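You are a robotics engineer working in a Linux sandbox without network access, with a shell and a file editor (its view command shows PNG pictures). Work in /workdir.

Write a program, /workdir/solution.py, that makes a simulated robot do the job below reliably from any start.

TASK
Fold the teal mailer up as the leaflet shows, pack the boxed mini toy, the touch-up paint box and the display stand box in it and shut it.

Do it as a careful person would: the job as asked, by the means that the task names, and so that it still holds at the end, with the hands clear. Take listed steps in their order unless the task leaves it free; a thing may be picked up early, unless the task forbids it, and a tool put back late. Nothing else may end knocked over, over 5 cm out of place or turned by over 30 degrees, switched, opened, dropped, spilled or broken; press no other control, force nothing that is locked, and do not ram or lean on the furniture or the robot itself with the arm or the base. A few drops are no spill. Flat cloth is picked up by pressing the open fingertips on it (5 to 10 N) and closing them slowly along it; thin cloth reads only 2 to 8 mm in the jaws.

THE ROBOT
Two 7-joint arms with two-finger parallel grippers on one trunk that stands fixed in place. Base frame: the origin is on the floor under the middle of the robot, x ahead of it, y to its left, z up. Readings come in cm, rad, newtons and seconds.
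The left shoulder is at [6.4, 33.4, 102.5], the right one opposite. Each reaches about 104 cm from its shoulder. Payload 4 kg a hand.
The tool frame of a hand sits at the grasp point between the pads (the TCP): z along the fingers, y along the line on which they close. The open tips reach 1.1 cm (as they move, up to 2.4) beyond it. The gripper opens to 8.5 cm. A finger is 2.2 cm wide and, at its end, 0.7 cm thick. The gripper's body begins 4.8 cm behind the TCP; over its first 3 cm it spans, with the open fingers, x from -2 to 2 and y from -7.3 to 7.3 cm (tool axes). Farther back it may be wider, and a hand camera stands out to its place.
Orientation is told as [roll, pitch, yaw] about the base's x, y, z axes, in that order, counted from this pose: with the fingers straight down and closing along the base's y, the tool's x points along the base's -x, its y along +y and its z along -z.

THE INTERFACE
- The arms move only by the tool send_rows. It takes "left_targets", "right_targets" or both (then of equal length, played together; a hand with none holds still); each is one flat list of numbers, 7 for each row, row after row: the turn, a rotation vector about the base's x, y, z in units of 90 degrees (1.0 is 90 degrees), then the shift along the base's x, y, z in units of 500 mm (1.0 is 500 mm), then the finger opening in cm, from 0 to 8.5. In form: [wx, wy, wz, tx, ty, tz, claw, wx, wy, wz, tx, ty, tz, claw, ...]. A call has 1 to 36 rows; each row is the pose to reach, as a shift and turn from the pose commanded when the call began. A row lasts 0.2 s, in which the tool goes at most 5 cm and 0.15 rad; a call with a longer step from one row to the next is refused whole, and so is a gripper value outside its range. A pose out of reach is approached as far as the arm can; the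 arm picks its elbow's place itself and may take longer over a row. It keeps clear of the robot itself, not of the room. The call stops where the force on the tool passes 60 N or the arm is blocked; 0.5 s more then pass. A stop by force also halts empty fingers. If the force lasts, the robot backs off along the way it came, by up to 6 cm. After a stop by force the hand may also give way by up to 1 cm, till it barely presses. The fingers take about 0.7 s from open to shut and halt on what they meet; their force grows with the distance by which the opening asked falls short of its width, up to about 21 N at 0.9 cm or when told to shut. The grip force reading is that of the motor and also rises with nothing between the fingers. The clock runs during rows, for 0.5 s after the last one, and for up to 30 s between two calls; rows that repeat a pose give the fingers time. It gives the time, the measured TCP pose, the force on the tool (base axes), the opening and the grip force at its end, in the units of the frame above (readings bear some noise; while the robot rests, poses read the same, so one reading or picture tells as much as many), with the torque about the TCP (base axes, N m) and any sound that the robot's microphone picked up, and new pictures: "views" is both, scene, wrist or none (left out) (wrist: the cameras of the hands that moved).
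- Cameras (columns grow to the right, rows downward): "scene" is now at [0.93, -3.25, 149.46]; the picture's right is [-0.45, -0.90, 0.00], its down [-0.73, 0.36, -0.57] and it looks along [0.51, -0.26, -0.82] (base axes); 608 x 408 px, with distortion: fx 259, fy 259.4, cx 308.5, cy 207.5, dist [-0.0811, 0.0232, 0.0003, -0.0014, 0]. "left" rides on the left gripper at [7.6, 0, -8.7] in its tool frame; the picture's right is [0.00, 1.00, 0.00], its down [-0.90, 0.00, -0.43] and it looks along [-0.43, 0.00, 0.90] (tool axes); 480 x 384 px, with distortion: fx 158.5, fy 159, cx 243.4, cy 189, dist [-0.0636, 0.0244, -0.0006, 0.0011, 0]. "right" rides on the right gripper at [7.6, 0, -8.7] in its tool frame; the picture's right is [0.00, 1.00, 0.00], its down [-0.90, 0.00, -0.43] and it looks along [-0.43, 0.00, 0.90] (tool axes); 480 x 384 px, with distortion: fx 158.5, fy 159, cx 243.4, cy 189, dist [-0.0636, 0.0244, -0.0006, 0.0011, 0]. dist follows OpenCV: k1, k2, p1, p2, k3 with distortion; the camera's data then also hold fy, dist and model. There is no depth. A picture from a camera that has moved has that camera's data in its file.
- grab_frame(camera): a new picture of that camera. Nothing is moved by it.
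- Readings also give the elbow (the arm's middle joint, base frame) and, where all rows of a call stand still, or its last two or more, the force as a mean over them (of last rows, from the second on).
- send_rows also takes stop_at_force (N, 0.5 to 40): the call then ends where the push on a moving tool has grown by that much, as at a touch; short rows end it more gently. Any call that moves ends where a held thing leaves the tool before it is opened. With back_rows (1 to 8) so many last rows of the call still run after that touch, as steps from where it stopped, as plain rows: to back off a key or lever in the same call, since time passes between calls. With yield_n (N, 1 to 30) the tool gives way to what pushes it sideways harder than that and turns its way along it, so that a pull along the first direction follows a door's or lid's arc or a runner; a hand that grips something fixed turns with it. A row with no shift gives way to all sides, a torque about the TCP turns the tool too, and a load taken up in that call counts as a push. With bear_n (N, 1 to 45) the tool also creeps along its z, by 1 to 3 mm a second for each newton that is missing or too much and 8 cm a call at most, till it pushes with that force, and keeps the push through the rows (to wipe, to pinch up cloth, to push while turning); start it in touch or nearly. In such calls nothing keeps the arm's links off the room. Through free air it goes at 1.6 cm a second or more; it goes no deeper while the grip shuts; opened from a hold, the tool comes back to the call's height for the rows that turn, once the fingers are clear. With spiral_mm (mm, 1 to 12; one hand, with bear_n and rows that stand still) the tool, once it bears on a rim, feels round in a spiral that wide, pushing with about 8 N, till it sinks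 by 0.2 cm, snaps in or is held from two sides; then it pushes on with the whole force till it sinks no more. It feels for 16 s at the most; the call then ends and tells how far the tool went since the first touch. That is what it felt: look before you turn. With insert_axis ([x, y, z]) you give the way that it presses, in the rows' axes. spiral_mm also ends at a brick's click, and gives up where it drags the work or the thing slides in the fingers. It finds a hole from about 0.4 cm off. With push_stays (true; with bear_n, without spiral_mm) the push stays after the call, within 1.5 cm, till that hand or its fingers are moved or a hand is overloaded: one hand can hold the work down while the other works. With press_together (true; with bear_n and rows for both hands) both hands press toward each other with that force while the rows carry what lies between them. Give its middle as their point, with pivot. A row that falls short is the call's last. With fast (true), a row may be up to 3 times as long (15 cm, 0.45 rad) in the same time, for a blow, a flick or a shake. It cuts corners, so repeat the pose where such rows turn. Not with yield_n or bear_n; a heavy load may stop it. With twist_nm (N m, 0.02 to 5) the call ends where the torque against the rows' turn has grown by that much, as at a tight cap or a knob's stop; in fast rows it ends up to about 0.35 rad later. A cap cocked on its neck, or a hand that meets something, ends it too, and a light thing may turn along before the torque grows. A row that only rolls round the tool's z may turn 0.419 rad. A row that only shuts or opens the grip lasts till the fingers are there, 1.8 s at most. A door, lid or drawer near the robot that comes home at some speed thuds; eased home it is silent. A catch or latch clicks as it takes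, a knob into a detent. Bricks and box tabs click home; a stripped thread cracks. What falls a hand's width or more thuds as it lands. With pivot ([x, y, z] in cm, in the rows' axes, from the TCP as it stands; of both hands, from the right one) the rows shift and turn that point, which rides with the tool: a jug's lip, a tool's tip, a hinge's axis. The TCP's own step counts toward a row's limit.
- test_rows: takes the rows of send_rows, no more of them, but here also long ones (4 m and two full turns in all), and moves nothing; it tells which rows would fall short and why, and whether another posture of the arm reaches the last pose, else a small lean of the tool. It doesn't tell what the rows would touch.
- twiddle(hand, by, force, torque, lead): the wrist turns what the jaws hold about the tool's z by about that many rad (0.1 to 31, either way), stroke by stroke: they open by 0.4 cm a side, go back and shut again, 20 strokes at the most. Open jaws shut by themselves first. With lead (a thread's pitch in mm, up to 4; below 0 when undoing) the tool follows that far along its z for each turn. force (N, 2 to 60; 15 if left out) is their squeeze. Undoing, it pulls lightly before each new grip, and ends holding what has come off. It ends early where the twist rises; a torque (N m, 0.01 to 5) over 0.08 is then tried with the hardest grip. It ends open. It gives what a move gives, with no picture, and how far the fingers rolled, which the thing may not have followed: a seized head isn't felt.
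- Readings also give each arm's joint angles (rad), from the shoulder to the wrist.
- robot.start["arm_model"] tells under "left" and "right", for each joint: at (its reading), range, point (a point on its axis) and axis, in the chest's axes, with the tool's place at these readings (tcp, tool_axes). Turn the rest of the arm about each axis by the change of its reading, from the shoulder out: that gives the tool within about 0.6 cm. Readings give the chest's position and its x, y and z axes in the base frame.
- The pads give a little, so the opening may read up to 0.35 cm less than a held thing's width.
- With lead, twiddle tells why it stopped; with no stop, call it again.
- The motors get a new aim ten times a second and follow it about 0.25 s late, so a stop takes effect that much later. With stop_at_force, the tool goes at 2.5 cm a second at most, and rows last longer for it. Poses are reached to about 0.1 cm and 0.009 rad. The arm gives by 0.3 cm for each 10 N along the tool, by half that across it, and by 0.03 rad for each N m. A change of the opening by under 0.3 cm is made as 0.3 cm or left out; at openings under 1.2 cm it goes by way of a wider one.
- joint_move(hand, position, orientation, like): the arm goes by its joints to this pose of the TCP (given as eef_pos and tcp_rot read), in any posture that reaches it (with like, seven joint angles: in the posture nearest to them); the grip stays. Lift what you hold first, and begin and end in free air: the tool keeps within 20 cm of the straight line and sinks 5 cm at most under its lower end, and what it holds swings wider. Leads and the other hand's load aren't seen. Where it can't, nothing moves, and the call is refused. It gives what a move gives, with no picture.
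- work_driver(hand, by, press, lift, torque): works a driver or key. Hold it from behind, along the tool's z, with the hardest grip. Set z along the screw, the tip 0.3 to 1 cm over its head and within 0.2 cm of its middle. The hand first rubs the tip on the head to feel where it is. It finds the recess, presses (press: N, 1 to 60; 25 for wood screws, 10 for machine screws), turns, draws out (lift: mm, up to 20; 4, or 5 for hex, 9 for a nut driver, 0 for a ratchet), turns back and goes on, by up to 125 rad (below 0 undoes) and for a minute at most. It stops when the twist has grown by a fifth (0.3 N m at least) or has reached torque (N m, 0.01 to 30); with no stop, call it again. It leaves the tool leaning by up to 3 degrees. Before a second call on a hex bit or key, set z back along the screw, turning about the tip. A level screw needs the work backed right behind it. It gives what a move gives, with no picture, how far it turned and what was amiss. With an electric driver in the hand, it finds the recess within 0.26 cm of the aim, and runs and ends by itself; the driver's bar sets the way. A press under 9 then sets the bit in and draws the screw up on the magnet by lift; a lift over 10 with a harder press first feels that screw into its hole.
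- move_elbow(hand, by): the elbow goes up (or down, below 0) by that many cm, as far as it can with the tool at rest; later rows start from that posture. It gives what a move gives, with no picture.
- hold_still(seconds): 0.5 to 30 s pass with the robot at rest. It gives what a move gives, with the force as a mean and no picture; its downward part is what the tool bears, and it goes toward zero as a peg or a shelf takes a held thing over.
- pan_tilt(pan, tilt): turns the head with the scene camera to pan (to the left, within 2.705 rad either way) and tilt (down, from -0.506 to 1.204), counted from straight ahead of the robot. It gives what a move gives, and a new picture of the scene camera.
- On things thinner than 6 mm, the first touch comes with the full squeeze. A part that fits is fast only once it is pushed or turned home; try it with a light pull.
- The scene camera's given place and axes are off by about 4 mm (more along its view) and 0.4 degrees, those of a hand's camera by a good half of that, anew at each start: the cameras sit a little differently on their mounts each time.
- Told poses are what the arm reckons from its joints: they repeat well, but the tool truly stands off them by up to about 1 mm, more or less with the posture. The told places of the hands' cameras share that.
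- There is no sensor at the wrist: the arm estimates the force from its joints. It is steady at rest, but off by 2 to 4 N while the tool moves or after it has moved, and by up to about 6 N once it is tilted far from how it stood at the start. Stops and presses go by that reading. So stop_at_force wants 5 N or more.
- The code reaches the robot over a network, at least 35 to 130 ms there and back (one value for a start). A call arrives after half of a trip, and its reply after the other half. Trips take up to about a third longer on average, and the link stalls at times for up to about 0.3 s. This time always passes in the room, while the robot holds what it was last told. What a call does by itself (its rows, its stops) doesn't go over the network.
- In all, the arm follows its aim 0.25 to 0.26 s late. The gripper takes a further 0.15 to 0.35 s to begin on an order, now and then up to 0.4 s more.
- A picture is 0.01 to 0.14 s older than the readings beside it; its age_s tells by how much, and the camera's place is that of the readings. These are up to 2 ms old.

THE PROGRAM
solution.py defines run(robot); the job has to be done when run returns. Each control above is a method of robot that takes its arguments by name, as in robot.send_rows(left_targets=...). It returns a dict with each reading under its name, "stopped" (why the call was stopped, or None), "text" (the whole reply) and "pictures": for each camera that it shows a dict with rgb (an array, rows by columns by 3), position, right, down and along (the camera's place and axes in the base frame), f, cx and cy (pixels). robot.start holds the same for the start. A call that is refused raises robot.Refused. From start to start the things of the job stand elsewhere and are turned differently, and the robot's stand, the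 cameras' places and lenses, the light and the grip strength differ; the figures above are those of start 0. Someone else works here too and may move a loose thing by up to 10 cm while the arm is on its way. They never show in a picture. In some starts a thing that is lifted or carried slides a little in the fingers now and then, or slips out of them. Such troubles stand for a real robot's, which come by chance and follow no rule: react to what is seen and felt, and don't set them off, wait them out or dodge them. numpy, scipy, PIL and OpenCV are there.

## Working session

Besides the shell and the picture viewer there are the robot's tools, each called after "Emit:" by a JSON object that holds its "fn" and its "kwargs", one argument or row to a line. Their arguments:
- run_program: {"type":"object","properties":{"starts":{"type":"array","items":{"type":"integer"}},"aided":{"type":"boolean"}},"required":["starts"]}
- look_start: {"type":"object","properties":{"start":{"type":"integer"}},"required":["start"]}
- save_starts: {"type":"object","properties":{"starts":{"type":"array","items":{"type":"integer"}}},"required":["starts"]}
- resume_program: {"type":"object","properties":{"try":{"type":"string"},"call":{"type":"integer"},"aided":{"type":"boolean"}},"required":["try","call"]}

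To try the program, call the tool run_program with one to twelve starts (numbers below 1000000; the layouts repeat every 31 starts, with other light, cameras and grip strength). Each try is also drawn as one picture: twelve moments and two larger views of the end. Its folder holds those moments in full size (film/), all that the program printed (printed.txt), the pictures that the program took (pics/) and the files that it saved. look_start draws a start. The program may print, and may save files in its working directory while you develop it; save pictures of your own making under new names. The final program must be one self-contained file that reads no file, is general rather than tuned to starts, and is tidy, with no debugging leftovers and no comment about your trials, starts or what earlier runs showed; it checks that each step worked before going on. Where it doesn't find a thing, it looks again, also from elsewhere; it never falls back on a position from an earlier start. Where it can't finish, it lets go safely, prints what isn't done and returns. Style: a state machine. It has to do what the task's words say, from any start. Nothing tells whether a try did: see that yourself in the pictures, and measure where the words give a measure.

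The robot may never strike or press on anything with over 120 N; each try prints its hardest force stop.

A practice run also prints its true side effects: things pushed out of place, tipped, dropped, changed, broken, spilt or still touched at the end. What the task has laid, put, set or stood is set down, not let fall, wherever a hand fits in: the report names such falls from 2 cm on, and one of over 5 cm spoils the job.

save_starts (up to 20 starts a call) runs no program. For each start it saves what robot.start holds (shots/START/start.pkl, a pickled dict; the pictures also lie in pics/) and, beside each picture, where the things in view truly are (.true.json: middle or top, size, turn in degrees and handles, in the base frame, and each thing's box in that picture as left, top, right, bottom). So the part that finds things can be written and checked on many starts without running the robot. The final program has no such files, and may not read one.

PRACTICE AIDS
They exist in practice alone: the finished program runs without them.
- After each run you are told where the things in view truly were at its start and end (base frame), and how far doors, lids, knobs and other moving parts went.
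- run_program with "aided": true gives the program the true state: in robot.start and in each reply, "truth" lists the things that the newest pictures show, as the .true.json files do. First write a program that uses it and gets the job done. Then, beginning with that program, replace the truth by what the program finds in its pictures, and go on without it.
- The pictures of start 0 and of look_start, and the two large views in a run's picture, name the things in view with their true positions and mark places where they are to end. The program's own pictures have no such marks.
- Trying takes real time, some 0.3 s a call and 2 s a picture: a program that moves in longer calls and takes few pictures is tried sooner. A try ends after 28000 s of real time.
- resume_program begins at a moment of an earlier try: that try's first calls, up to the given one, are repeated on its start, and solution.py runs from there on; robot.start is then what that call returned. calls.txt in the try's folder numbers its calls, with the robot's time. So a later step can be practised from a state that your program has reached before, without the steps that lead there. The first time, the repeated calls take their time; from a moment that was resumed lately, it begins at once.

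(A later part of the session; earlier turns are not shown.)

Emit:
{"fn": "run_program", "kwargs": {
  "starts": [4,6,7,9,10,14,15,16,17,18],
  "aided": true
}}

```text
start 4: the program ran to its end; ended at 856 s after 362 calls; force stops 0; side effects: none; picture: runs/049_start4/film.png
truly, at the start (base frame, cm): teal mailer middle [53.2, -8.2, 74.1], turned -42.0 degrees; boxed mini toy middle [55.3, 23.3, 75.3], turned 146.0 degrees; teal mailer inside top [53.5, -7.9, 74.3], turned -42.0 degrees; touch-up paint box middle [88.6, -17.1, 74.9], turned -111.0 degrees; display stand box middle [72.8, -29.2, 74.8], turned 90.0 degrees; teal mailer right front ear middle [55.9, -22.9, 74.1], turned to -0.0 degrees (shut 90.0, open 0.0); teal mailer front wall middle [47.0, -15.2, 74.1], turned to 0.0 degrees (shut 90.0, open 0.0); teal mailer left back ear middle [50.5, 6.4, 74.1], turned to 0.0 degrees (shut 90.0, open 0.0); teal mailer left inner wall middle [38.7, 4.7, 74.1], turned to 0.0 degrees (shut 90.0, open 0.0); teal mailer left wall top middle [41.2, 2.4, 74.1], turned to 0.0 degrees (shut 90.0, open 0.0); teal mailer left outer wall middle [43.8, 0.1, 74.1], turned to 0.0 degrees (shut 90.0, open 0.0); teal mailer left lid wing middle [57.6, 12.6, 74.1], turned to 0.0 degrees (shut 90.0, open 0.0); teal mailer right outer wall middle [62.5, -16.5, 74.1], turned to 0.0 degrees (shut 90.0, open 0.0); teal mailer right wall top middle [65.2, -18.8, 74.1], turned to 0.0 degrees (shut 90.0, open 0.0); teal mailer right inner wall middle [67.7, -21.1, 74.1], turned to 0.0 degrees (shut 90.0, open 0.0); teal mailer left front ear middle [38.3, -7.3, 74.1], turned to -0.0 degrees (shut 90.0, open 0.0)
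truly, at the end (base frame, cm): teal mailer left wall top middle [48.1, 0.8, 80.4], turned to 92.9 degrees (shut 90.0, open 0.0); teal mailer right wall top middle [52.9, -16.6, 80.4], turned to 93.6 degrees (shut 90.0, open 0.0); teal mailer left outer wall middle [48.0, 1.1, 77.3], turned to 89.6 degrees (shut 90.0, open 0.0); teal mailer left lid wing middle [48.3, 0.0, 77.9], turned to 89.0 degrees (shut 90.0, open 0.0); teal mailer left inner wall middle [48.2, 0.4, 77.3], turned to 86.4 degrees (shut 90.0, open 0.0); teal mailer right outer wall middle [53.0, -16.9, 77.3], turned to 89.6 degrees (shut 90.0, open 0.0); teal mailer right lid wing middle [52.7, -15.8, 77.9], turned to 89.0 degrees (shut 90.0, open 0.0); teal mailer right inner wall middle [52.8, -16.2, 77.3], turned to 85.8 degrees (shut 90.0, open 0.0); teal mailer front wall middle [44.5, -9.6, 77.3], turned to 89.2 degrees (shut 90.0, open 0.0); teal mailer tuck flap middle [44.8, -9.5, 77.3], turned to 89.0 degrees (shut 90.0, open 0.0); teal mailer lid middle [50.5, -7.9, 80.3], turned to 90.6 degrees (shut 90.0, open 0.0); teal mailer back wall middle [56.4, -6.2, 77.3], turned to 91.2 degrees (shut 90.0, open 0.0); mailer leaflet middle [86.0, 14.5, 88.2], turned -45.0 degrees; door lever middle [57.3, 58.9, 102.1], turned to -0.0 degrees (shut 0.0, open 40.0)
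truly, parts that move: teal mailer right front ear turns from 90 (shut) to 0 (open) degrees: -0 at the start, -21.3 to 150.4 on the way, 89.5 at the end; teal mailer front wall turns from 90 (shut) to 0 (open) degrees: 0 at the start, 0 to 144 on the way, 89.2 at the end; teal mailer left back ear turns from 90 (shut) to 0 (open) degrees: 0 at the start, -59.6 to 140.5 on the way, 89.5 at the end; teal mailer left inner wall turns from 90 (shut) to 0 (open) degrees: 0 at the start, 0 to 109.1 on the way, 86.4 at the end; teal mailer left wall top turns from 90 (shut) to 0 (open) degrees: 0 at the start, -0.3 to 94.1 on the way, 92.9 at the end; teal mailer left outer wall turns from 90 (shut) to 0 (open) degrees: 0 at the start, 0 to 90.4 on the way, 89.6 at the end; teal mailer left lid wing turns from 90 (shut) to 0 (open) degrees: 0 at the start, 0 to 144.9 on the way, 89 at the end; teal mailer right outer wall turns from 90 (shut) to 0 (open) degrees: 0 at the start, 0 to 90.3 on the way, 89.6 at the end
The mailer is folded, packed and shut.

start 6: the program ran to its end; ended at 1055 s after 471 calls; force stops 0; side effects: none; picture: runs/049_start6/film.png
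truly, at the start (base frame, cm): teal mailer middle [60.9, -17.1, 74.1], turned -38.0 degrees; boxed mini toy middle [54.0, 12.5, 75.3], turned -81.0 degrees; teal mailer inside top [61.2, -16.7, 74.3], turned -38.0 degrees; touch-up paint box middle [96.1, -20.8, 74.9], turned -56.0 degrees; display stand box middle [92.9, -13.5, 74.8], turned 95.0 degrees; teal mailer left lid wing middle [64.1, 4.0, 74.1], turned to 0.0 degrees (shut 90.0, open 0.0); teal mailer left back ear middle [57.3, -2.6, 74.1], turned to 0.0 degrees (shut 90.0, open 0.0); teal mailer left inner wall middle [45.6, -5.1, 74.1], turned to 0.0 degrees (shut 90.0, open 0.0); teal mailer front wall middle [55.2, -24.4, 74.1], turned to 0.0 degrees (shut 90.0, open 0.0); teal mailer left front ear middle [46.0, -17.1, 74.1], turned to -0.0 degrees (shut 90.0, open 0.0); teal mailer left wall top middle [48.3, -7.2, 74.1], turned to 0.0 degrees (shut 90.0, open 0.0); teal mailer left outer wall middle [51.1, -9.4, 74.1], turned to 0.0 degrees (shut 90.0, open 0.0); teal mailer right front ear middle [64.5, -31.5, 74.1], turned to -0.0 degrees (shut 90.0, open 0.0); teal mailer lid middle [72.3, -2.5, 74.1], turned to -0.0 degrees (shut 90.0, open 0.0); teal mailer tuck flap middle [77.7, 4.4, 74.1], turned to -0.0 degrees (shut 90.0, open 0.0); teal mailer back wall middle [66.7, -9.7, 74.1], turned to -0.0 degrees (shut 90.0, open 0.0)
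truly, at the end (base frame, cm): teal mailer left wall top middle [49.6, 0.2, 80.4], turned to 92.4 degrees (shut 90.0, open 0.0); teal mailer right wall top middle [53.8, -17.4, 80.4], turned to 93.6 degrees (shut 90.0, open 0.0); teal mailer left outer wall middle [49.6, 0.5, 77.3], turned to 89.6 degrees (shut 90.0, open 0.0); teal mailer left lid wing middle [49.8, -0.5, 78.0], turned to 88.0 degrees (shut 90.0, open 0.0); teal mailer left inner wall middle [49.7, -0.1, 77.3], turned to 88.0 degrees (shut 90.0, open 0.0); teal mailer right outer wall middle [53.9, -17.7, 77.3], turned to 89.6 degrees (shut 90.0, open 0.0); teal mailer right lid wing middle [53.6, -16.6, 78.0], turned to 89.0 degrees (shut 90.0, open 0.0); teal mailer right inner wall middle [53.7, -17.0, 77.3], turned to 85.8 degrees (shut 90.0, open 0.0); teal mailer front wall middle [45.7, -10.0, 77.3], turned to 89.2 degrees (shut 90.0, open 0.0); teal mailer tuck flap middle [46.0, -10.0, 77.4], turned to 89.5 degrees (shut 90.0, open 0.0); teal mailer lid middle [51.8, -8.6, 80.3], turned to 90.1 degrees (shut 90.0, open 0.0); teal mailer back wall middle [57.7, -7.2, 77.3], turned to 91.2 degrees (shut 90.0, open 0.0); door lever middle [60.9, 55.4, 102.1], turned to -0.0 degrees (shut 0.0, open 40.0)
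truly, parts that move: teal mailer left lid wing turns from 90 (shut) to 0 (open) degrees: 0 at the start, 0 to 142.9 on the way, 88 at the end; teal mailer left back ear turns from 90 (shut) to 0 (open) degrees: 0 at the start, -72.5 to 144.8 on the way, 89.5 at the end; teal mailer left inner wall turns from 90 (shut) to 0 (open) degrees: 0 at the start, 0 to 108.7 on the way, 88 at the end; teal mailer front wall turns from 90 (shut) to 0 (open) degrees: 0 at the start, 0 to 143.5 on the way, 89.2 at the end; teal mailer left front ear turns from 90 (shut) to 0 (open) degrees: -0 at the start, -19.8 to 148.7 on the way, 89.5 at the end; teal mailer left wall top turns from 90 (shut) to 0 (open) degrees: 0 at the start, -0.2 to 92.4 on the way, 92.4 at the end; teal mailer left outer wall turns from 90 (shut) to 0 (open) degrees: 0 at the start, -0.2 to 90.3 on the way, 89.6 at the end; teal mailer right front ear turns from 90 (shut) to 0 (open) degrees: -0 at the start, -19.8 to 145.8 on the way, 89.6 at the end
pack: the item has slipped in the fingers
The mailer is folded, packed and shut.

start 7: the program ran to its end; ended at 948 s after 402 calls; force stops 0; side effects: none; picture: runs/049_start7/film.png
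truly, at the start (base frame, cm): teal mailer middle [59.1, -10.2, 74.1], turned -62.0 degrees; boxed mini toy middle [60.8, 14.9, 75.3], turned 159.0 degrees; teal mailer inside top [59.4, -10.0, 74.3], turned -62.0 degrees; touch-up paint box middle [80.3, -30.1, 74.9], turned -22.0 degrees; display stand box middle [97.4, -11.8, 74.8], turned 93.0 degrees; teal mailer right front ear middle [56.5, -24.9, 74.1], turned to -0.0 degrees (shut 90.0, open 0.0); teal mailer front wall middle [50.9, -14.6, 74.1], turned to 0.0 degrees (shut 90.0, open 0.0); teal mailer right outer wall middle [65.0, -21.2, 74.1], turned to 0.0 degrees (shut 90.0, open 0.0); teal mailer right wall top middle [66.6, -24.3, 74.1], turned to 0.0 degrees (shut 90.0, open 0.0); teal mailer right inner wall middle [68.2, -27.3, 74.1], turned to 0.0 degrees (shut 90.0, open 0.0); teal mailer left front ear middle [45.4, -4.2, 74.1], turned to -0.0 degrees (shut 90.0, open 0.0); teal mailer left inner wall middle [49.9, 6.9, 74.1], turned to 0.0 degrees (shut 90.0, open 0.0); teal mailer left wall top middle [51.5, 3.9, 74.1], turned to 0.0 degrees (shut 90.0, open 0.0); teal mailer right back ear middle [72.7, -16.2, 74.1], turned to 0.0 degrees (shut 90.0, open 0.0); teal mailer left outer wall middle [53.2, 0.8, 74.1], turned to 0.0 degrees (shut 90.0, open 0.0); teal mailer back wall middle [67.3, -5.8, 74.1], turned to -0.0 degrees (shut 90.0, open 0.0)
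truly, at the end (base frame, cm): teal mailer left wall top middle [51.6, 5.8, 80.4], turned to 93.9 degrees (shut 90.0, open 0.0); teal mailer right wall top middle [54.9, -11.9, 80.4], turned to 93.6 degrees (shut 90.0, open 0.0); teal mailer left outer wall middle [51.5, 6.2, 77.3], turned to 89.6 degrees (shut 90.0, open 0.0); teal mailer left lid wing middle [51.7, 5.1, 78.0], turned to 89.0 degrees (shut 90.0, open 0.0); teal mailer left inner wall middle [51.7, 5.5, 77.3], turned to 85.5 degrees (shut 90.0, open 0.0); teal mailer right outer wall middle [55.0, -12.2, 77.3], turned to 89.6 degrees (shut 90.0, open 0.0); teal mailer right lid wing middle [54.7, -11.1, 78.0], turned to 89.0 degrees (shut 90.0, open 0.0); teal mailer right inner wall middle [54.8, -11.5, 77.3], turned to 85.7 degrees (shut 90.0, open 0.0); teal mailer lid middle [53.3, -3.0, 80.3], turned to 89.9 degrees (shut 90.0, open 0.0); teal mailer tuck flap middle [47.5, -4.1, 77.4], turned to 89.8 degrees (shut 90.0, open 0.0); teal mailer front wall middle [47.2, -4.2, 77.3], turned to 89.1 degrees (shut 90.0, open 0.0); teal mailer back wall middle [59.2, -1.9, 77.3], turned to 91.2 degrees (shut 90.0, open 0.0); mailer leaflet middle [89.6, 18.0, 88.2], turned -45.0 degrees; door lever middle [60.9, 62.5, 102.1], turned to -0.0 degrees (shut 0.0, open 40.0)
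truly, parts that move: teal mailer right front ear turns from 90 (shut) to 0 (open) degrees: -0 at the start, -20.2 to 149.4 on the way, 89.5 at the end; teal mailer front wall turns from 90 (shut) to 0 (open) degrees: 0 at the start, 0 to 143.6 on the way, 89.1 at the end; teal mailer right outer wall turns from 90 (shut) to 0 (open) degrees: 0 at the start, -0.9 to 90 on the way, 89.6 at the end; teal mailer right wall top turns from 90 (shut) to 0 (open) degrees: 0 at the start, -0.3 to 97.8 on the way, 93.6 at the end; teal mailer right inner wall turns from 90 (shut) to 0 (open) degrees: 0 at the start, 0 to 103.5 on the way, 85.7 at the end; teal mailer left front ear turns from 90 (shut) to 0 (open) degrees: -0 at the start, -20.2 to 148.8 on the way, 89.5 at the end; teal mailer left inner wall turns from 90 (shut) to 0 (open) degrees: 0 at the start, 0 to 106.2 on the way, 85.5 at the end; teal mailer left wall top turns from 90 (shut) to 0 (open) degrees: 0 at the start, -0.3 to 97.8 on the way, 93.9 at the end
The mailer is folded, packed and shut.

start 9: the program ran to its end; ended at 882 s after 388 calls; force stops 0; side effects: none; picture: runs/049_start9/film.png
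truly, at the start (base frame, cm): teal mailer middle [51.8, -0.6, 74.1], turned -40.0 degrees; boxed mini toy middle [47.3, 25.4, 75.3], turned 137.0 degrees; teal mailer inside top [52.0, -0.3, 74.3], turned -40.0 degrees; touch-up paint box middle [75.6, -5.6, 74.9], turned -156.0 degrees; display stand box middle [78.2, -15.9, 74.8], turned -1.0 degrees; teal mailer left back ear middle [48.6, 14.0, 74.1], turned to 0.0 degrees (shut 90.0, open 0.0); teal mailer left lid wing middle [55.6, 20.4, 74.1], turned to 0.0 degrees (shut 90.0, open 0.0); teal mailer back wall middle [57.7, 6.6, 74.1], turned to -0.0 degrees (shut 90.0, open 0.0); teal mailer lid middle [63.6, 13.6, 74.1], turned to -0.0 degrees (shut 90.0, open 0.0); teal mailer left outer wall middle [42.2, 7.4, 74.1], turned to 0.0 degrees (shut 90.0, open 0.0); teal mailer left wall top middle [39.5, 9.7, 74.1], turned to 0.0 degrees (shut 90.0, open 0.0); teal mailer left inner wall middle [36.9, 11.9, 74.1], turned to 0.0 degrees (shut 90.0, open 0.0); teal mailer tuck flap middle [69.2, 20.3, 74.1], turned to -0.0 degrees (shut 90.0, open 0.0); teal mailer right front ear middle [54.9, -15.1, 74.1], turned to -0.0 degrees (shut 90.0, open 0.0); mailer leaflet middle [82.5, 25.1, 88.2], turned -45.0 degrees; teal mailer left front ear middle [36.9, -0.1, 74.1], turned to -0.0 degrees (shut 90.0, open 0.0)
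truly, at the end (base frame, cm): teal mailer left wall top middle [51.3, 5.9, 80.4], turned to 94.2 degrees (shut 90.0, open 0.0); teal mailer right wall top middle [55.1, -11.7, 80.4], turned to 93.6 degrees (shut 90.0, open 0.0); teal mailer left outer wall middle [51.2, 6.2, 77.3], turned to 89.6 degrees (shut 90.0, open 0.0); teal mailer left lid wing middle [51.4, 5.1, 78.0], turned to 88.4 degrees (shut 90.0, open 0.0); teal mailer left inner wall middle [51.4, 5.5, 77.3], turned to 85.7 degrees (shut 90.0, open 0.0); teal mailer right outer wall middle [55.2, -12.1, 77.3], turned to 89.6 degrees (shut 90.0, open 0.0); teal mailer right lid wing middle [54.9, -11.0, 78.0], turned to 89.0 degrees (shut 90.0, open 0.0); teal mailer right inner wall middle [55.0, -11.4, 77.3], turned to 85.7 degrees (shut 90.0, open 0.0); teal mailer lid middle [53.2, -2.9, 80.4], turned to 89.7 degrees (shut 90.0, open 0.0); teal mailer tuck flap middle [47.4, -4.2, 77.4], turned to 89.9 degrees (shut 90.0, open 0.0); teal mailer front wall middle [47.1, -4.3, 77.3], turned to 89.1 degrees (shut 90.0, open 0.0); teal mailer back wall middle [59.1, -1.6, 77.3], turned to 91.2 degrees (shut 90.0, open 0.0); mailer leaflet middle [82.5, 25.1, 88.2], turned -45.0 degrees; light switch rocker middle [83.7, 34.2, 119.3], turned to 7.0 degrees (shut -7.0, open 7.0)
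truly, parts that move: teal mailer left back ear turns from 90 (shut) to 0 (open) degrees: 0 at the start, -71 to 142.9 on the way, 89.5 at the end; teal mailer left lid wing turns from 90 (shut) to 0 (open) degrees: 0 at the start, 0 to 143.6 on the way, 88.4 at the end; teal mailer back wall turns from 90 (shut) to 0 (open) degrees: -0 at the start, -0 to 160.2 on the way, 91.2 at the end; teal mailer lid turns from 90 (shut) to 0 (open) degrees: -0 at the start, -5.8 to 89.7 on the way, 89.7 at the end; teal mailer left outer wall turns from 90 (shut) to 0 (open) degrees: 0 at the start, 0 to 90.4 on the way, 89.6 at the end; teal mailer left wall top turns from 90 (shut) to 0 (open) degrees: 0 at the start, -0.3 to 97.4 on the way, 94.2 at the end; teal mailer left inner wall turns from 90 (shut) to 0 (open) degrees: 0 at the start, 0 to 109 on the way, 85.7 at the end; teal mailer tuck flap turns from 90 (shut) to 0 (open) degrees: -0 at the start, -0 to 114.2 on the way, 89.9 at the end
The mailer is folded, packed and shut.

start 10: the program ran to its end; ended at 806 s after 349 calls; force stops 0; side effects: none; picture: runs/049_start10/film.png
truly, at the start (base frame, cm): teal mailer middle [54.9, 7.8, 74.1], turned -102.0 degrees; boxed mini toy middle [79.4, 29.3, 75.3], turned 50.0 degrees; teal mailer inside top [55.3, 7.7, 74.3], turned -102.0 degrees; touch-up paint box middle [67.3, -20.1, 74.9], turned -54.0 degrees; display stand box middle [77.9, -20.0, 74.8], turned 131.0 degrees; teal mailer right inner wall middle [50.8, -11.2, 74.1], turned to 0.0 degrees (shut 90.0, open 0.0); teal mailer right wall top middle [51.5, -7.8, 74.1], turned to 0.0 degrees (shut 90.0, open 0.0); teal mailer left inner wall middle [59.0, 26.8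, 74.1], turned to 0.0 degrees (shut 90.0, open 0.0); teal mailer right outer wall middle [52.3, -4.4, 74.1], turned to 0.0 degrees (shut 90.0, open 0.0); teal mailer left wall top middle [58.3, 23.4, 74.1], turned to 0.0 degrees (shut 90.0, open 0.0); teal mailer right back ear middle [61.4, -5.6, 74.1], turned to 0.0 degrees (shut 90.0, open 0.0); teal mailer left front ear middle [48.4, 21.2, 74.1], turned to -0.0 degrees (shut 90.0, open 0.0); teal mailer left outer wall middle [57.5, 20.0, 74.1], turned to 0.0 degrees (shut 90.0, open 0.0); teal mailer right front ear middle [43.5, -1.8, 74.1], turned to -0.0 degrees (shut 90.0, open 0.0); teal mailer left back ear middle [66.3, 17.3, 74.1], turned to 0.0 degrees (shut 90.0, open 0.0); teal mailer right lid wing middle [70.8, -6.4, 74.1], turned to 0.0 degrees (shut 90.0, open 0.0)
truly, at the end (base frame, cm): teal mailer right wall top middle [50.5, -1.3, 80.4], turned to 93.7 degrees (shut 90.0, open 0.0); teal mailer left wall top middle [55.9, 15.9, 80.4], turned to 93.6 degrees (shut 90.0, open 0.0); teal mailer right outer wall middle [50.4, -1.6, 77.3], turned to 89.6 degrees (shut 90.0, open 0.0); teal mailer right lid wing middle [50.7, -0.5, 77.9], turned to 89.0 degrees (shut 90.0, open 0.0); teal mailer right inner wall middle [50.6, -0.9, 77.3], turned to 85.6 degrees (shut 90.0, open 0.0); teal mailer left outer wall middle [56.0, 16.3, 77.3], turned to 89.6 degrees (shut 90.0, open 0.0); teal mailer left lid wing middle [55.6, 15.2, 77.9], turned to 89.0 degrees (shut 90.0, open 0.0); teal mailer left inner wall middle [55.8, 15.6, 77.3], turned to 85.7 degrees (shut 90.0, open 0.0); teal mailer front wall middle [47.3, 9.2, 77.3], turned to 89.1 degrees (shut 90.0, open 0.0); teal mailer tuck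 flap middle [47.6, 9.1, 77.3], turned to 89.3 degrees (shut 90.0, open 0.0); teal mailer lid middle [53.2, 7.3, 80.3], turned to 90.3 degrees (shut 90.0, open 0.0); teal mailer back wall middle [59.0, 5.5, 77.3], turned to 91.2 degrees (shut 90.0, open 0.0)
truly, parts that move: teal mailer right inner wall turns from 90 (shut) to 0 (open) degrees: 0 at the start, 0 to 103.9 on the way, 85.6 at the end; teal mailer right wall top turns from 90 (shut) to 0 (open) degrees: 0 at the start, -0.2 to 97.4 on the way, 93.7 at the end; teal mailer left inner wall turns from 90 (shut) to 0 (open) degrees: 0 at the start, 0 to 104.5 on the way, 85.7 at the end; teal mailer right outer wall turns from 90 (shut) to 0 (open) degrees: 0 at the start, -1 to 90.4 on the way, 89.6 at the end; teal mailer left wall top turns from 90 (shut) to 0 (open) degrees: 0 at the start, -0.3 to 97.8 on the way, 93.6 at the end; teal mailer right back ear turns from 90 (shut) to 0 (open) degrees: 0 at the start, -71.9 to 141.3 on the way, 89.5 at the end; teal mailer left front ear turns from 90 (shut) to 0 (open) degrees: -0 at the start, -21 to 147.2 on the way, 89.5 at the end; teal mailer left outer wall turns from 90 (shut) to 0 (open) degrees: 0 at the start, 0 to 90.3 on the way, 89.6 at the end
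The mailer is folded, packed and shut.

start 14: the program ran to its end; ended at 904 s after 378 calls; force stops 0; side effects: none; picture: runs/049_start14/film.png
truly, at the start (base frame, cm): teal mailer middle [55.2, -14.5, 74.1], turned -49.0 degrees; boxed mini toy middle [59.2, 21.4, 75.3], turned 133.0 degrees; teal mailer inside top [55.5, -14.2, 74.3], turned -49.0 degrees; touch-up paint box middle [90.3, -13.1, 74.9], turned -77.0 degrees; display stand box middle [82.8, -24.9, 74.8], turned -141.0 degrees; teal mailer front wall middle [48.2, -20.6, 74.1], turned to 0.0 degrees (shut 90.0, open 0.0); teal mailer right front ear middle [56.0, -29.3, 74.1], turned to -0.0 degrees (shut 90.0, open 0.0); teal mailer left inner wall middle [42.4, 0.1, 74.1], turned to 0.0 degrees (shut 90.0, open 0.0); teal mailer left wall top middle [44.6, -2.4, 74.1], turned to 0.0 degrees (shut 90.0, open 0.0); teal mailer left back ear middle [54.3, 0.4, 74.1], turned to 0.0 degrees (shut 90.0, open 0.0); teal mailer left outer wall middle [46.9, -5.1, 74.1], turned to 0.0 degrees (shut 90.0, open 0.0); teal mailer right outer wall middle [63.4, -23.9, 74.1], turned to 0.0 degrees (shut 90.0, open 0.0); teal mailer left front ear middle [40.5, -11.7, 74.1], turned to -0.0 degrees (shut 90.0, open 0.0); teal mailer right wall top middle [65.7, -26.5, 74.1], turned to 0.0 degrees (shut 90.0, open 0.0); teal mailer left lid wing middle [62.2, 5.7, 74.1], turned to 0.0 degrees (shut 90.0, open 0.0); teal mailer right inner wall middle [67.9, -29.1, 74.1], turned to 0.0 degrees (shut 90.0, open 0.0)
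truly, at the end (base frame, cm): teal mailer left wall top middle [49.6, -2.9, 80.4], turned to 93.6 degrees (shut 90.0, open 0.0); teal mailer right wall top middle [54.7, -20.2, 80.4], turned to 93.6 degrees (shut 90.0, open 0.0); teal mailer left outer wall middle [49.5, -2.6, 77.3], turned to 89.6 degrees (shut 90.0, open 0.0); teal mailer left lid wing middle [49.8, -3.6, 77.9], turned to 89.0 degrees (shut 90.0, open 0.0); teal mailer left inner wall middle [49.7, -3.3, 77.3], turned to 85.8 degrees (shut 90.0, open 0.0); teal mailer right outer wall middle [54.8, -20.5, 77.3], turned to 89.6 degrees (shut 90.0, open 0.0); teal mailer right lid wing middle [54.5, -19.5, 77.9], turned to 89.0 degrees (shut 90.0, open 0.0); teal mailer right inner wall middle [54.6, -19.8, 77.3], turned to 85.8 degrees (shut 90.0, open 0.0); teal mailer front wall middle [46.2, -13.3, 77.3], turned to 89.2 degrees (shut 90.0, open 0.0); teal mailer tuck flap middle [46.5, -13.2, 77.3], turned to 89.1 degrees (shut 90.0, open 0.0); teal mailer lid middle [52.2, -11.5, 80.3], turned to 90.5 degrees (shut 90.0, open 0.0); teal mailer back wall middle [58.0, -9.8, 77.3], turned to 91.2 degrees (shut 90.0, open 0.0); mailer leaflet middle [86.0, 14.5, 88.2], turned -45.0 degrees; light switch rocker middle [87.2, 23.6, 119.3], turned to 7.0 degrees (shut -7.0, open 7.0)
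truly, parts that move: teal mailer front wall turns from 90 (shut) to 0 (open) degrees: 0 at the start, 0 to 142.1 on the way, 89.2 at the end; teal mailer right front ear turns from 90 (shut) to 0 (open) degrees: -0 at the start, -16 to 149.6 on the way, 89.5 at the end; teal mailer left inner wall turns from 90 (shut) to 0 (open) degrees: 0 at the start, 0 to 109.7 on the way, 85.8 at the end; teal mailer left wall top turns from 90 (shut) to 0 (open) degrees: 0 at the start, -0.3 to 95 on the way, 93.6 at the end; teal mailer left back ear turns from 90 (shut) to 0 (open) degrees: 0 at the start, -71.8 to 141.3 on the way, 89.5 at the end; teal mailer left outer wall turns from 90 (shut) to 0 (open) degrees: 0 at the start, 0 to 90.4 on the way, 89.6 at the end; teal mailer right outer wall turns from 90 (shut) to 0 (open) degrees: 0 at the start, 0 to 90.2 on the way, 89.6 at the end; teal mailer left front ear turns from 90 (shut) to 0 (open) degrees: -0 at the start, -16 to 149.6 on the way, 89.5 at the end
The mailer is folded, packed and shut.

start 15: the program ran to its end; ended at 866 s after 391 calls; force stops 0; side effects: none; picture: runs/049_start15/film.png
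truly, at the start (base frame, cm): teal mailer middle [53.0, 2.7, 74.1], turned -53.0 degrees; boxed mini toy middle [57.9, 32.9, 75.3], turned -51.0 degrees; teal mailer inside top [53.3, 3.0, 74.3], turned -53.0 degrees; touch-up paint box middle [93.3, -11.2, 74.9], turned -63.0 degrees; display stand box middle [82.4, -12.4, 74.8], turned 28.0 degrees; teal mailer right front ear middle [52.8, -12.2, 74.1], turned to -0.0 degrees (shut 90.0, open 0.0); teal mailer left back ear middle [53.2, 17.6, 74.1], turned to 0.0 degrees (shut 90.0, open 0.0); teal mailer left inner wall middle [41.2, 18.1, 74.1], turned to 0.0 degrees (shut 90.0, open 0.0); teal mailer left wall top middle [43.3, 15.4, 74.1], turned to 0.0 degrees (shut 90.0, open 0.0); teal mailer left outer wall middle [45.4, 12.6, 74.1], turned to 0.0 degrees (shut 90.0, open 0.0); teal mailer left lid wing middle [61.3, 22.3, 74.1], turned to 0.0 degrees (shut 90.0, open 0.0); teal mailer right inner wall middle [64.8, -12.7, 74.1], turned to 0.0 degrees (shut 90.0, open 0.0); teal mailer right wall top middle [62.7, -10.0, 74.1], turned to 0.0 degrees (shut 90.0, open 0.0); teal mailer right outer wall middle [60.6, -7.2, 74.1], turned to 0.0 degrees (shut 90.0, open 0.0); teal mailer front wall middle [45.6, -2.9, 74.1], turned to 0.0 degrees (shut 90.0, open 0.0); teal mailer back wall middle [60.4, 8.4, 74.1], turned to -0.0 degrees (shut 90.0, open 0.0)
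truly, at the end (base frame, cm): teal mailer left wall top middle [54.5, 9.5, 80.4], turned to 93.7 degrees (shut 90.0, open 0.0); teal mailer right wall top middle [59.2, -7.9, 80.4], turned to 94.2 degrees (shut 90.0, open 0.0); teal mailer left outer wall middle [54.4, 9.8, 77.3], turned to 89.6 degrees (shut 90.0, open 0.0); teal mailer left lid wing middle [54.6, 8.7, 78.1], turned to 89.0 degrees (shut 90.0, open 0.0); teal mailer left inner wall middle [54.6, 9.1, 77.3], turned to 85.7 degrees (shut 90.0, open 0.0); teal mailer right outer wall middle [59.2, -8.3, 77.3], turned to 89.6 degrees (shut 90.0, open 0.0); teal mailer right lid wing middle [58.9, -7.2, 78.1], turned to 88.2 degrees (shut 90.0, open 0.0); teal mailer right inner wall middle [59.1, -7.6, 77.3], turned to 85.9 degrees (shut 90.0, open 0.0); teal mailer lid middle [56.8, 0.8, 80.5], turned to 88.8 degrees (shut 90.0, open 0.0); teal mailer tuck flap middle [51.1, -0.8, 77.6], turned to 90.8 degrees (shut 90.0, open 0.0); teal mailer front wall middle [50.8, -0.8, 77.3], turned to 89.2 degrees (shut 90.0, open 0.0); teal mailer back wall middle [62.7, 2.4, 77.3], turned to 91.2 degrees (shut 90.0, open 0.0); mailer leaflet middle [90.8, 24.4, 88.2], turned -47.0 degrees
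truly, parts that move: teal mailer right front ear turns from 90 (shut) to 0 (open) degrees: -0 at the start, -22.1 to 149.9 on the way, 89.5 at the end; teal mailer left back ear turns from 90 (shut) to 0 (open) degrees: 0 at the start, -58 to 141.3 on the way, 89.5 at the end; teal mailer left inner wall turns from 90 (shut) to 0 (open) degrees: 0 at the start, 0 to 101.5 on the way, 85.7 at the end; teal mailer left wall top turns from 90 (shut) to 0 (open) degrees: 0 at the start, -0.3 to 97.4 on the way, 93.7 at the end; teal mailer left outer wall turns from 90 (shut) to 0 (open) degrees: 0 at the start, 0 to 89.7 on the way, 89.6 at the end; teal mailer left lid wing turns from 90 (shut) to 0 (open) degrees: 0 at the start, 0 to 143.3 on the way, 89 at the end; teal mailer right inner wall turns from 90 (shut) to 0 (open) degrees: 0 at the start, 0 to 109.8 on the way, 85.9 at the end; teal mailer right wall top turns from 90 (shut) to 0 (open) degrees: 0 at the start, -0.4 to 97.7 on the way, 94.2 at the end
The mailer is folded, packed and shut.

start 16: the program ran to its end; ended at 950 s after 422 calls; force stops 0; side effects: none; picture: runs/049_start16/film.png
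truly, at the start (base frame, cm): teal mailer middle [56.4, -2.1, 74.1], turned -21.0 degrees; boxed mini toy middle [63.1, 35.6, 75.3], turned -127.0 degrees; teal mailer inside top [56.5, -1.7, 74.3], turned -21.0 degrees; touch-up paint box middle [95.3, -14.6, 74.9], turned -1.0 degrees; display stand box middle [86.1, -12.2, 74.8], turned -34.0 degrees; teal mailer front wall middle [53.0, -10.8, 74.1], turned to 0.0 degrees (shut 90.0, open 0.0); teal mailer right front ear middle [64.0, -14.9, 74.1], turned to -0.0 degrees (shut 90.0, open 0.0); teal mailer left front ear middle [42.1, -6.4, 74.1], turned to -0.0 degrees (shut 90.0, open 0.0); teal mailer left back ear middle [48.8, 10.7, 74.1], turned to 0.0 degrees (shut 90.0, open 0.0); teal mailer left lid wing middle [53.3, 19.0, 74.1], turned to 0.0 degrees (shut 90.0, open 0.0); teal mailer left inner wall middle [38.3, 4.9, 74.1], turned to 0.0 degrees (shut 90.0, open 0.0); teal mailer left wall top middle [41.5, 3.7, 74.1], turned to 0.0 degrees (shut 90.0, open 0.0); teal mailer left outer wall middle [44.7, 2.4, 74.1], turned to 0.0 degrees (shut 90.0, open 0.0); teal mailer right outer wall middle [68.0, -6.6, 74.1], turned to 0.0 degrees (shut 90.0, open 0.0); teal mailer right wall top middle [71.3, -7.9, 74.1], turned to 0.0 degrees (shut 90.0, open 0.0); teal mailer back wall middle [59.8, 6.6, 74.1], turned to -0.0 degrees (shut 90.0, open 0.0)
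truly, at the end (base frame, cm): teal mailer left wall top middle [53.5, 12.2, 80.4], turned to 93.6 degrees (shut 90.0, open 0.0); teal mailer right wall top middle [59.1, -5.0, 80.4], turned to 94.0 degrees (shut 90.0, open 0.0); teal mailer left outer wall middle [53.4, 12.5, 77.3], turned to 89.6 degrees (shut 90.0, open 0.0); teal mailer left lid wing middle [53.8, 11.4, 78.0], turned to 89.0 degrees (shut 90.0, open 0.0); teal mailer left inner wall middle [53.7, 11.8, 77.3], turned to 85.8 degrees (shut 90.0, open 0.0); teal mailer right outer wall middle [59.2, -5.3, 77.3], turned to 89.6 degrees (shut 90.0, open 0.0); teal mailer right lid wing middle [58.8, -4.3, 78.0], turned to 88.9 degrees (shut 90.0, open 0.0); teal mailer right inner wall middle [58.9, -4.6, 77.3], turned to 85.4 degrees (shut 90.0, open 0.0); teal mailer lid middle [56.3, 3.6, 80.3], turned to 89.8 degrees (shut 90.0, open 0.0); teal mailer tuck flap middle [50.7, 1.8, 77.4], turned to 89.8 degrees (shut 90.0, open 0.0); teal mailer front wall middle [50.4, 1.7, 77.3], turned to 89.1 degrees (shut 90.0, open 0.0); teal mailer back wall middle [62.1, 5.4, 77.3], turned to 91.2 degrees (shut 90.0, open 0.0); mailer leaflet middle [91.7, 23.8, 88.2], turned -46.0 degrees
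truly, parts that move: teal mailer front wall turns from 90 (shut) to 0 (open) degrees: 0 at the start, 0 to 144.3 on the way, 89.1 at the end; teal mailer right front ear turns from 90 (shut) to 0 (open) degrees: -0 at the start, -22.1 to 146.4 on the way, 89.5 at the end; teal mailer left front ear turns from 90 (shut) to 0 (open) degrees: -0 at the start, -22.1 to 149.4 on the way, 89.5 at the end; teal mailer left back ear turns from 90 (shut) to 0 (open) degrees: 0 at the start, -72 to 144.5 on the way, 89.5 at the end; teal mailer left lid wing turns from 90 (shut) to 0 (open) degrees: 0 at the start, 0 to 143 on the way, 89 at the end; teal mailer left inner wall turns from 90 (shut) to 0 (open) degrees: 0 at the start, 0 to 110.3 on the way, 85.8 at the end; teal mailer left wall top turns from 90 (shut) to 0 (open) degrees: 0 at the start, -0.3 to 97.5 on the way, 93.6 at the end; teal mailer left outer wall turns from 90 (shut) to 0 (open) degrees: 0 at the start, 0 to 90.4 on the way, 89.6 at the end
pack: the boxed mini toy is not where it seemed to be
The mailer is folded, packed and shut.

start 17: the program ran to its end; ended at 898 s after 403 calls; force stops 0; side effects: none; picture: runs/049_start17/film.png
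truly, at the start (base frame, cm): teal mailer middle [53.4, -2.9, 74.1], turned -40.0 degrees; boxed mini toy middle [51.8, 32.5, 75.3], turned 116.0 degrees; teal mailer inside top [53.7, -2.6, 74.3], turned -40.0 degrees; touch-up paint box middle [85.9, 3.9, 74.9], turned -82.0 degrees; display stand box middle [89.1, -3.7, 74.8], turned 151.0 degrees; teal mailer front wall middle [47.5, -10.1, 74.1], turned to -0.0 degrees (shut 90.0, open 0.0); teal mailer left inner wall middle [38.5, 9.5, 74.1], turned to 0.0 degrees (shut 90.0, open 0.0); teal mailer left back ear middle [50.3, 11.6, 74.1], turned to 0.0 degrees (shut 90.0, open 0.0); teal mailer left wall top middle [41.1, 7.3, 74.1], turned to 0.0 degrees (shut 90.0, open 0.0); teal mailer left outer wall middle [43.8, 5.1, 74.1], turned to 0.0 degrees (shut 90.0, open 0.0); teal mailer left front ear middle [38.5, -2.5, 74.1], turned to 0.0 degrees (shut 90.0, open 0.0); teal mailer right front ear middle [56.6, -17.5, 74.1], turned to 0.0 degrees (shut 90.0, open 0.0); teal mailer left lid wing middle [57.2, 18.0, 74.1], turned to 0.0 degrees (shut 90.0, open 0.0); teal mailer right outer wall middle [63.0, -10.9, 74.1], turned to 0.0 degrees (shut 90.0, open 0.0); teal mailer back wall middle [59.4, 4.2, 74.1], turned to -0.0 degrees (shut 90.0, open 0.0); teal mailer right wall top middle [65.7, -13.2, 74.1], turned to 0.0 degrees (shut 90.0, open 0.0)
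truly, at the end (base frame, cm): teal mailer left wall top middle [53.9, 11.2, 80.4], turned to 93.7 degrees (shut 90.0, open 0.0); teal mailer right wall top middle [57.7, -6.5, 80.4], turned to 93.8 degrees (shut 90.0, open 0.0); teal mailer left outer wall middle [53.9, 11.5, 77.3], turned to 89.6 degrees (shut 90.0, open 0.0); teal mailer left lid wing middle [54.1, 10.4, 77.9], turned to 89.0 degrees (shut 90.0, open 0.0); teal mailer left inner wall middle [54.0, 10.8, 77.3], turned to 85.7 degrees (shut 90.0, open 0.0); teal mailer right outer wall middle [57.7, -6.8, 77.3], turned to 89.6 degrees (shut 90.0, open 0.0); teal mailer right lid wing middle [57.5, -5.7, 77.9], turned to 89.0 degrees (shut 90.0, open 0.0); teal mailer right inner wall middle [57.6, -6.1, 77.3], turned to 85.5 degrees (shut 90.0, open 0.0); teal mailer lid middle [55.8, 2.4, 80.3], turned to 90.4 degrees (shut 90.0, open 0.0); teal mailer tuck flap middle [50.0, 1.1, 77.3], turned to 89.2 degrees (shut 90.0, open 0.0); teal mailer front wall middle [49.7, 1.1, 77.3], turned to 89.2 degrees (shut 90.0, open 0.0); teal mailer back wall middle [61.8, 3.6, 77.3], turned to 91.2 degrees (shut 90.0, open 0.0); mailer leaflet middle [90.6, 23.8, 88.2], turned -45.0 degrees
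truly, parts that move: teal mailer front wall turns from 90 (shut) to 0 (open) degrees: -0 at the start, -0 to 144.4 on the way, 89.2 at the end; teal mailer left inner wall turns from 90 (shut) to 0 (open) degrees: 0 at the start, 0 to 108.9 on the way, 85.7 at the end; teal mailer left back ear turns from 90 (shut) to 0 (open) degrees: 0 at the start, -71.1 to 143.6 on the way, 89.5 at the end; teal mailer left wall top turns from 90 (shut) to 0 (open) degrees: 0 at the start, -0.3 to 95 on the way, 93.7 at the end; teal mailer left outer wall turns from 90 (shut) to 0 (open) degrees: 0 at the start, 0 to 90.4 on the way, 89.6 at the end; teal mailer left front ear turns from 90 (shut) to 0 (open) degrees: 0 at the start, -22.3 to 149.4 on the way, 89.5 at the end; teal mailer right front ear turns from 90 (shut) to 0 (open) degrees: 0 at the start, -22.3 to 149.1 on the way, 89.5 at the end; teal mailer left lid wing turns from 90 (shut) to 0 (open) degrees: 0 at the start, 0 to 141.7 on the way, 89 at the end
pack: the boxed mini toy is not where it seemed to be
The mailer is folded, packed and shut.

start 18: the program ran to its end; ended at 1155 s after 502 calls; force stops 0; side effects: none; picture: runs/049_start18/film.png
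truly, at the start (base frame, cm): teal mailer middle [58.9, -0.2, 74.1], turned -26.0 degrees; boxed mini toy middle [48.3, 26.0, 75.3], turned 23.0 degrees; teal mailer inside top [59.1, 0.1, 74.3], turned -26.0 degrees; touch-up paint box middle [85.6, 6.9, 74.9], turned -122.0 degrees; display stand box middle [82.0, 0.5, 74.8], turned -121.0 degrees; teal mailer left lid wing middle [57.4, 21.0, 74.1], turned to 0.0 degrees (shut 90.0, open 0.0); teal mailer front wall middle [54.9, -8.6, 74.1], turned to 0.0 degrees (shut 90.0, open 0.0); teal mailer left back ear middle [52.3, 13.1, 74.1], turned to 0.0 degrees (shut 90.0, open 0.0); teal mailer right front ear middle [65.6, -13.6, 74.1], turned to -0.0 degrees (shut 90.0, open 0.0); teal mailer left front ear middle [44.4, -3.4, 74.1], turned to -0.0 degrees (shut 90.0, open 0.0); teal mailer left inner wall middle [41.4, 8.1, 74.1], turned to 0.0 degrees (shut 90.0, open 0.0); teal mailer left wall top middle [44.5, 6.7, 74.1], turned to 0.0 degrees (shut 90.0, open 0.0); teal mailer left outer wall middle [47.7, 5.2, 74.1], turned to 0.0 degrees (shut 90.0, open 0.0); teal mailer lid middle [66.9, 16.4, 74.1], turned to -0.0 degrees (shut 90.0, open 0.0); teal mailer right outer wall middle [70.2, -5.6, 74.1], turned to 0.0 degrees (shut 90.0, open 0.0); teal mailer back wall middle [63.0, 8.2, 74.1], turned to -0.0 degrees (shut 90.0, open 0.0)
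truly, at the end (base frame, cm): teal mailer middle [55.8, 8.9, 74.1], turned -74.0 degrees; boxed mini toy middle [56.7, 9.0, 75.6], turned -73.0 degrees; teal mailer left lid wing middle [53.2, 16.8, 81.8], turned to 88.2 degrees (shut 90.0, open 0.0); teal mailer right lid wing middle [57.7, 0.8, 81.8], turned to 88.2 degrees (shut 90.0, open 0.0); teal mailer left wall top middle [53.4, 17.6, 80.4], turned to 94.4 degrees (shut 90.0, open 0.0); teal mailer right wall top middle [58.2, 0.2, 80.4], turned to 91.1 degrees (shut 90.0, open 0.0); teal mailer left outer wall middle [53.3, 17.9, 77.3], turned to 89.6 degrees (shut 90.0, open 0.0); teal mailer right outer wall middle [58.3, -0.1, 77.3], turned to 89.6 degrees (shut 90.0, open 0.0); teal mailer left inner wall middle [53.5, 17.2, 77.3], turned to 84.9 degrees (shut 90.0, open 0.0); teal mailer tuck flap middle [49.5, 7.1, 85.8], turned to 56.6 degrees (shut 90.0, open 0.0); teal mailer lid middle [56.7, 9.2, 83.7], turned to 55.8 degrees (shut 90.0, open 0.0); teal mailer front wall middle [49.9, 7.3, 77.3], turned to 90.8 degrees (shut 90.0, open 0.0); mailer leaflet middle [89.8, 32.9, 88.2], turned -44.0 degrees
truly, parts that move: teal mailer left lid wing turns from 90 (shut) to 0 (open) degrees: 0 at the start, -1.2 to 144.1 on the way, 88.2 at the end; teal mailer front wall turns from 90 (shut) to 0 (open) degrees: 0 at the start, 0 to 144.8 on the way, 90.8 at the end; teal mailer left back ear turns from 90 (shut) to 0 (open) degrees: 0 at the start, -72.3 to 144.1 on the way, 89.5 at the end; teal mailer right front ear turns from 90 (shut) to 0 (open) degrees: -0 at the start, -23.5 to 146.7 on the way, 89.5 at the end; teal mailer left front ear turns from 90 (shut) to 0 (open) degrees: -0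 at the start, -23.5 to 150.4 on the way, 89.6 at the end; teal mailer left inner wall turns from 90 (shut) to 0 (open) degrees: 0 at the start, 0 to 106.7 on the way, 84.9 at the end; teal mailer left wall top turns from 90 (shut) to 0 (open) degrees: 0 at the start, -0.4 to 94.9 on the way, 94.4 at the end; teal mailer left outer wall turns from 90 (shut) to 0 (open) degrees: 0 at the start, 0 to 90 on the way, 89.6 at the end
Not done: shut
```

```bash
cd /workdir; cat lg.py; python3 lg.py 049_start18 | tail -40
```

```text
# python3 lg.py RUN [from to]  : state summary, or calls in range
import sys,glob,re
for r in sys.argv[1].split(','):
    d=(glob.glob(f'runs/{r}')+glob.glob(f'runs/{r}_*'))[0];L=open(d+'/log.txt').read().splitlines();print('#',d)
    if len(sys.argv)==2:
        for l in L:
            if not l.startswith('  ') or ('stopped' in l and not re.search(r'>lift .*held thing',l)) or 'REFUSED' in l or l.startswith('  File'): print(re.sub(r' err\[-?0.[0-2] -?0.[0-2]\] -?0.\d| fit0.9\d| [fb]e[RL]=0/-\d+| t[RL]=90/8\d|; the commanded.*| t\d+(?= M)','',l)[:170])
    else:
        a,b=int(sys.argv[2]),int(sys.argv[3]);n=0
        for l in L:
            m=re.match(r'  (\d+) ',l)
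            if m: n=int(m[1])
            if a<=n<=b and ('stand_by' not in l or 'stopped' in l or len(sys.argv)>4): print(re.sub(r'^(  \d+ )\w+>?',r'\1',l).replace('approach>travel','go')[:190])
# runs/049_start18
== survey 0-8 M(59.0 -0.2 -25) mini[-0.2 -0.2]1 paint[0.7 -0.0]-3 stand[0.3 -0.0]-2
  20 clear_the_way>park>pick>clasp>grip l5 p[-20.8 18.9 1.4] F[-1 -1 -1] w4.17 stopped in row 5 (left hand): the held thing left the tool
== clear the way 8-30 M(59.0 -0.2 -25) paint[0.7 -0.0]-3 stand[0.3 -0.0]-2 mini[-0.1 -0.4]-1
== clear the way 30-49 M(59.0 -0.2 -25) stand[0.4 -0.0]-2 mini[-0.1 -0.4]-3 paint[-0.2 -0.0]-3
== overhang 49-60 M(55.8 -3.5 -23)
== back crease 60-77 M(55.6 -3.4 -23) back=29/29
== front wall 77-91 M(55.6 -3.4 -23) front=89/85 back=29/29
== work place 91-104 M(57.3 6.8 -78) front=89/85 back=29/29
== back wall 104-119 M(56.7 6.5 -75) front=88/85 back=89/87
== back wall 119-134 M(56.7 6.4 -75) front=71 back=98/97
== ears 134-153 M(53.9 8.0 -83) front=87/85 back=97/96 feR=-11/-10 beR=24/-4
== ears 153-185 M(57.5 6.9 -77) front=79/76 back=84/83 feR=87/86 beR=93/83
== ears 185-204 M(57.5 6.9 -77) err[0.2 0.2] 1.0 front=80/76 back=83/82 beR=93/83 feL=88/87 beL=94/84
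== side walls 204-242 M(57.6 6.9 -76) front=93/90 back=90/88 beR=93/83
== side walls 242-268 M(58.0 7.2 -74) err[0.1 0.7] 1.7 front=90/90 back=92/89
== pack 268-294 M(58.0 7.2 -74) err[0.1 0.7] 1.6 lid=-0/1 mini[0.1 -0.2]-4 stand@[4.9 1.2 1.1]9
  310 pack>pick>clasp>grip l5 p[-23.0 18.1 0.7] F[-1 -0 -0] w3.99 stopped in row 5 (left hand): the held thing left the tool
== pack 294-322 M(58.0 7.2 -74) err[0.2 0.7] 1.7 lid=0/1 mini[0.1 -0.2]-3 stand@[4.9 1.2 1.1]9 paint@[-4.8 0.7 1.2]0
  343 pack>put_down l5 p[0.1 0.1 1.7] F[-0 0 2] w4.13 stopped in row 5 (left hand): the force on the tool changed by as much as was asked
== pack 322-346 M(58.0 7.3 -74) err[0.1 0.7] 1.8 lid=0/1 paint@[-4.9 0.7 1.2]0 stand@[4.9 1.2 1.1]9 mini@[0.0 0.9 1.6]2
== pack 346-350 M(58.1 7.3 -74) err[0.1 0.8] 1.6 lid=1/1 mini@[0.0 0.9 1.6]2 paint@[-4.9 0.7 1.2]0 stand@[4.9 1.2 1.1]9
== lid place 350-363 M(56.4 8.3 -83) err[0.1 0.7] 1.4 lid=0/0 mini@[0.0 1.0 1.6]2 paint@[-4.9 0.7 1.2]0 stand@[5.0 1.3 1.1]9
== wings 363-378 M(56.8 8.5 -82) err[0.1 0.6] 1.0 lid=-2/-1 wR=91/82
== wings 378-393 M(57.3 8.5 -81) err[0.1 0.5] 0.5 lid=-2/-1 wR=91/82 wL=85/84
== flap 393-412 M(57.6 8.7 -81) err[0.1 0.5] 0.9 lid=-0/0 flap=60/52 wR=91/82
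== shut 412-430 M(56.0 8.9 -76) lid=53/54 flap=61/62
== shut 430-448 M(55.9 8.9 -75) lid=55/56 flap=56/56
== shut 448-466 M(55.9 8.9 -75) lid=55/56 flap=56/56
== shut 466-484 M(55.9 8.9 -75) lid=55/56 flap=55/56
== shut 484-502 M(55.9 8.9 -74) lid=55/56 flap=55/57
real 1717 s
```

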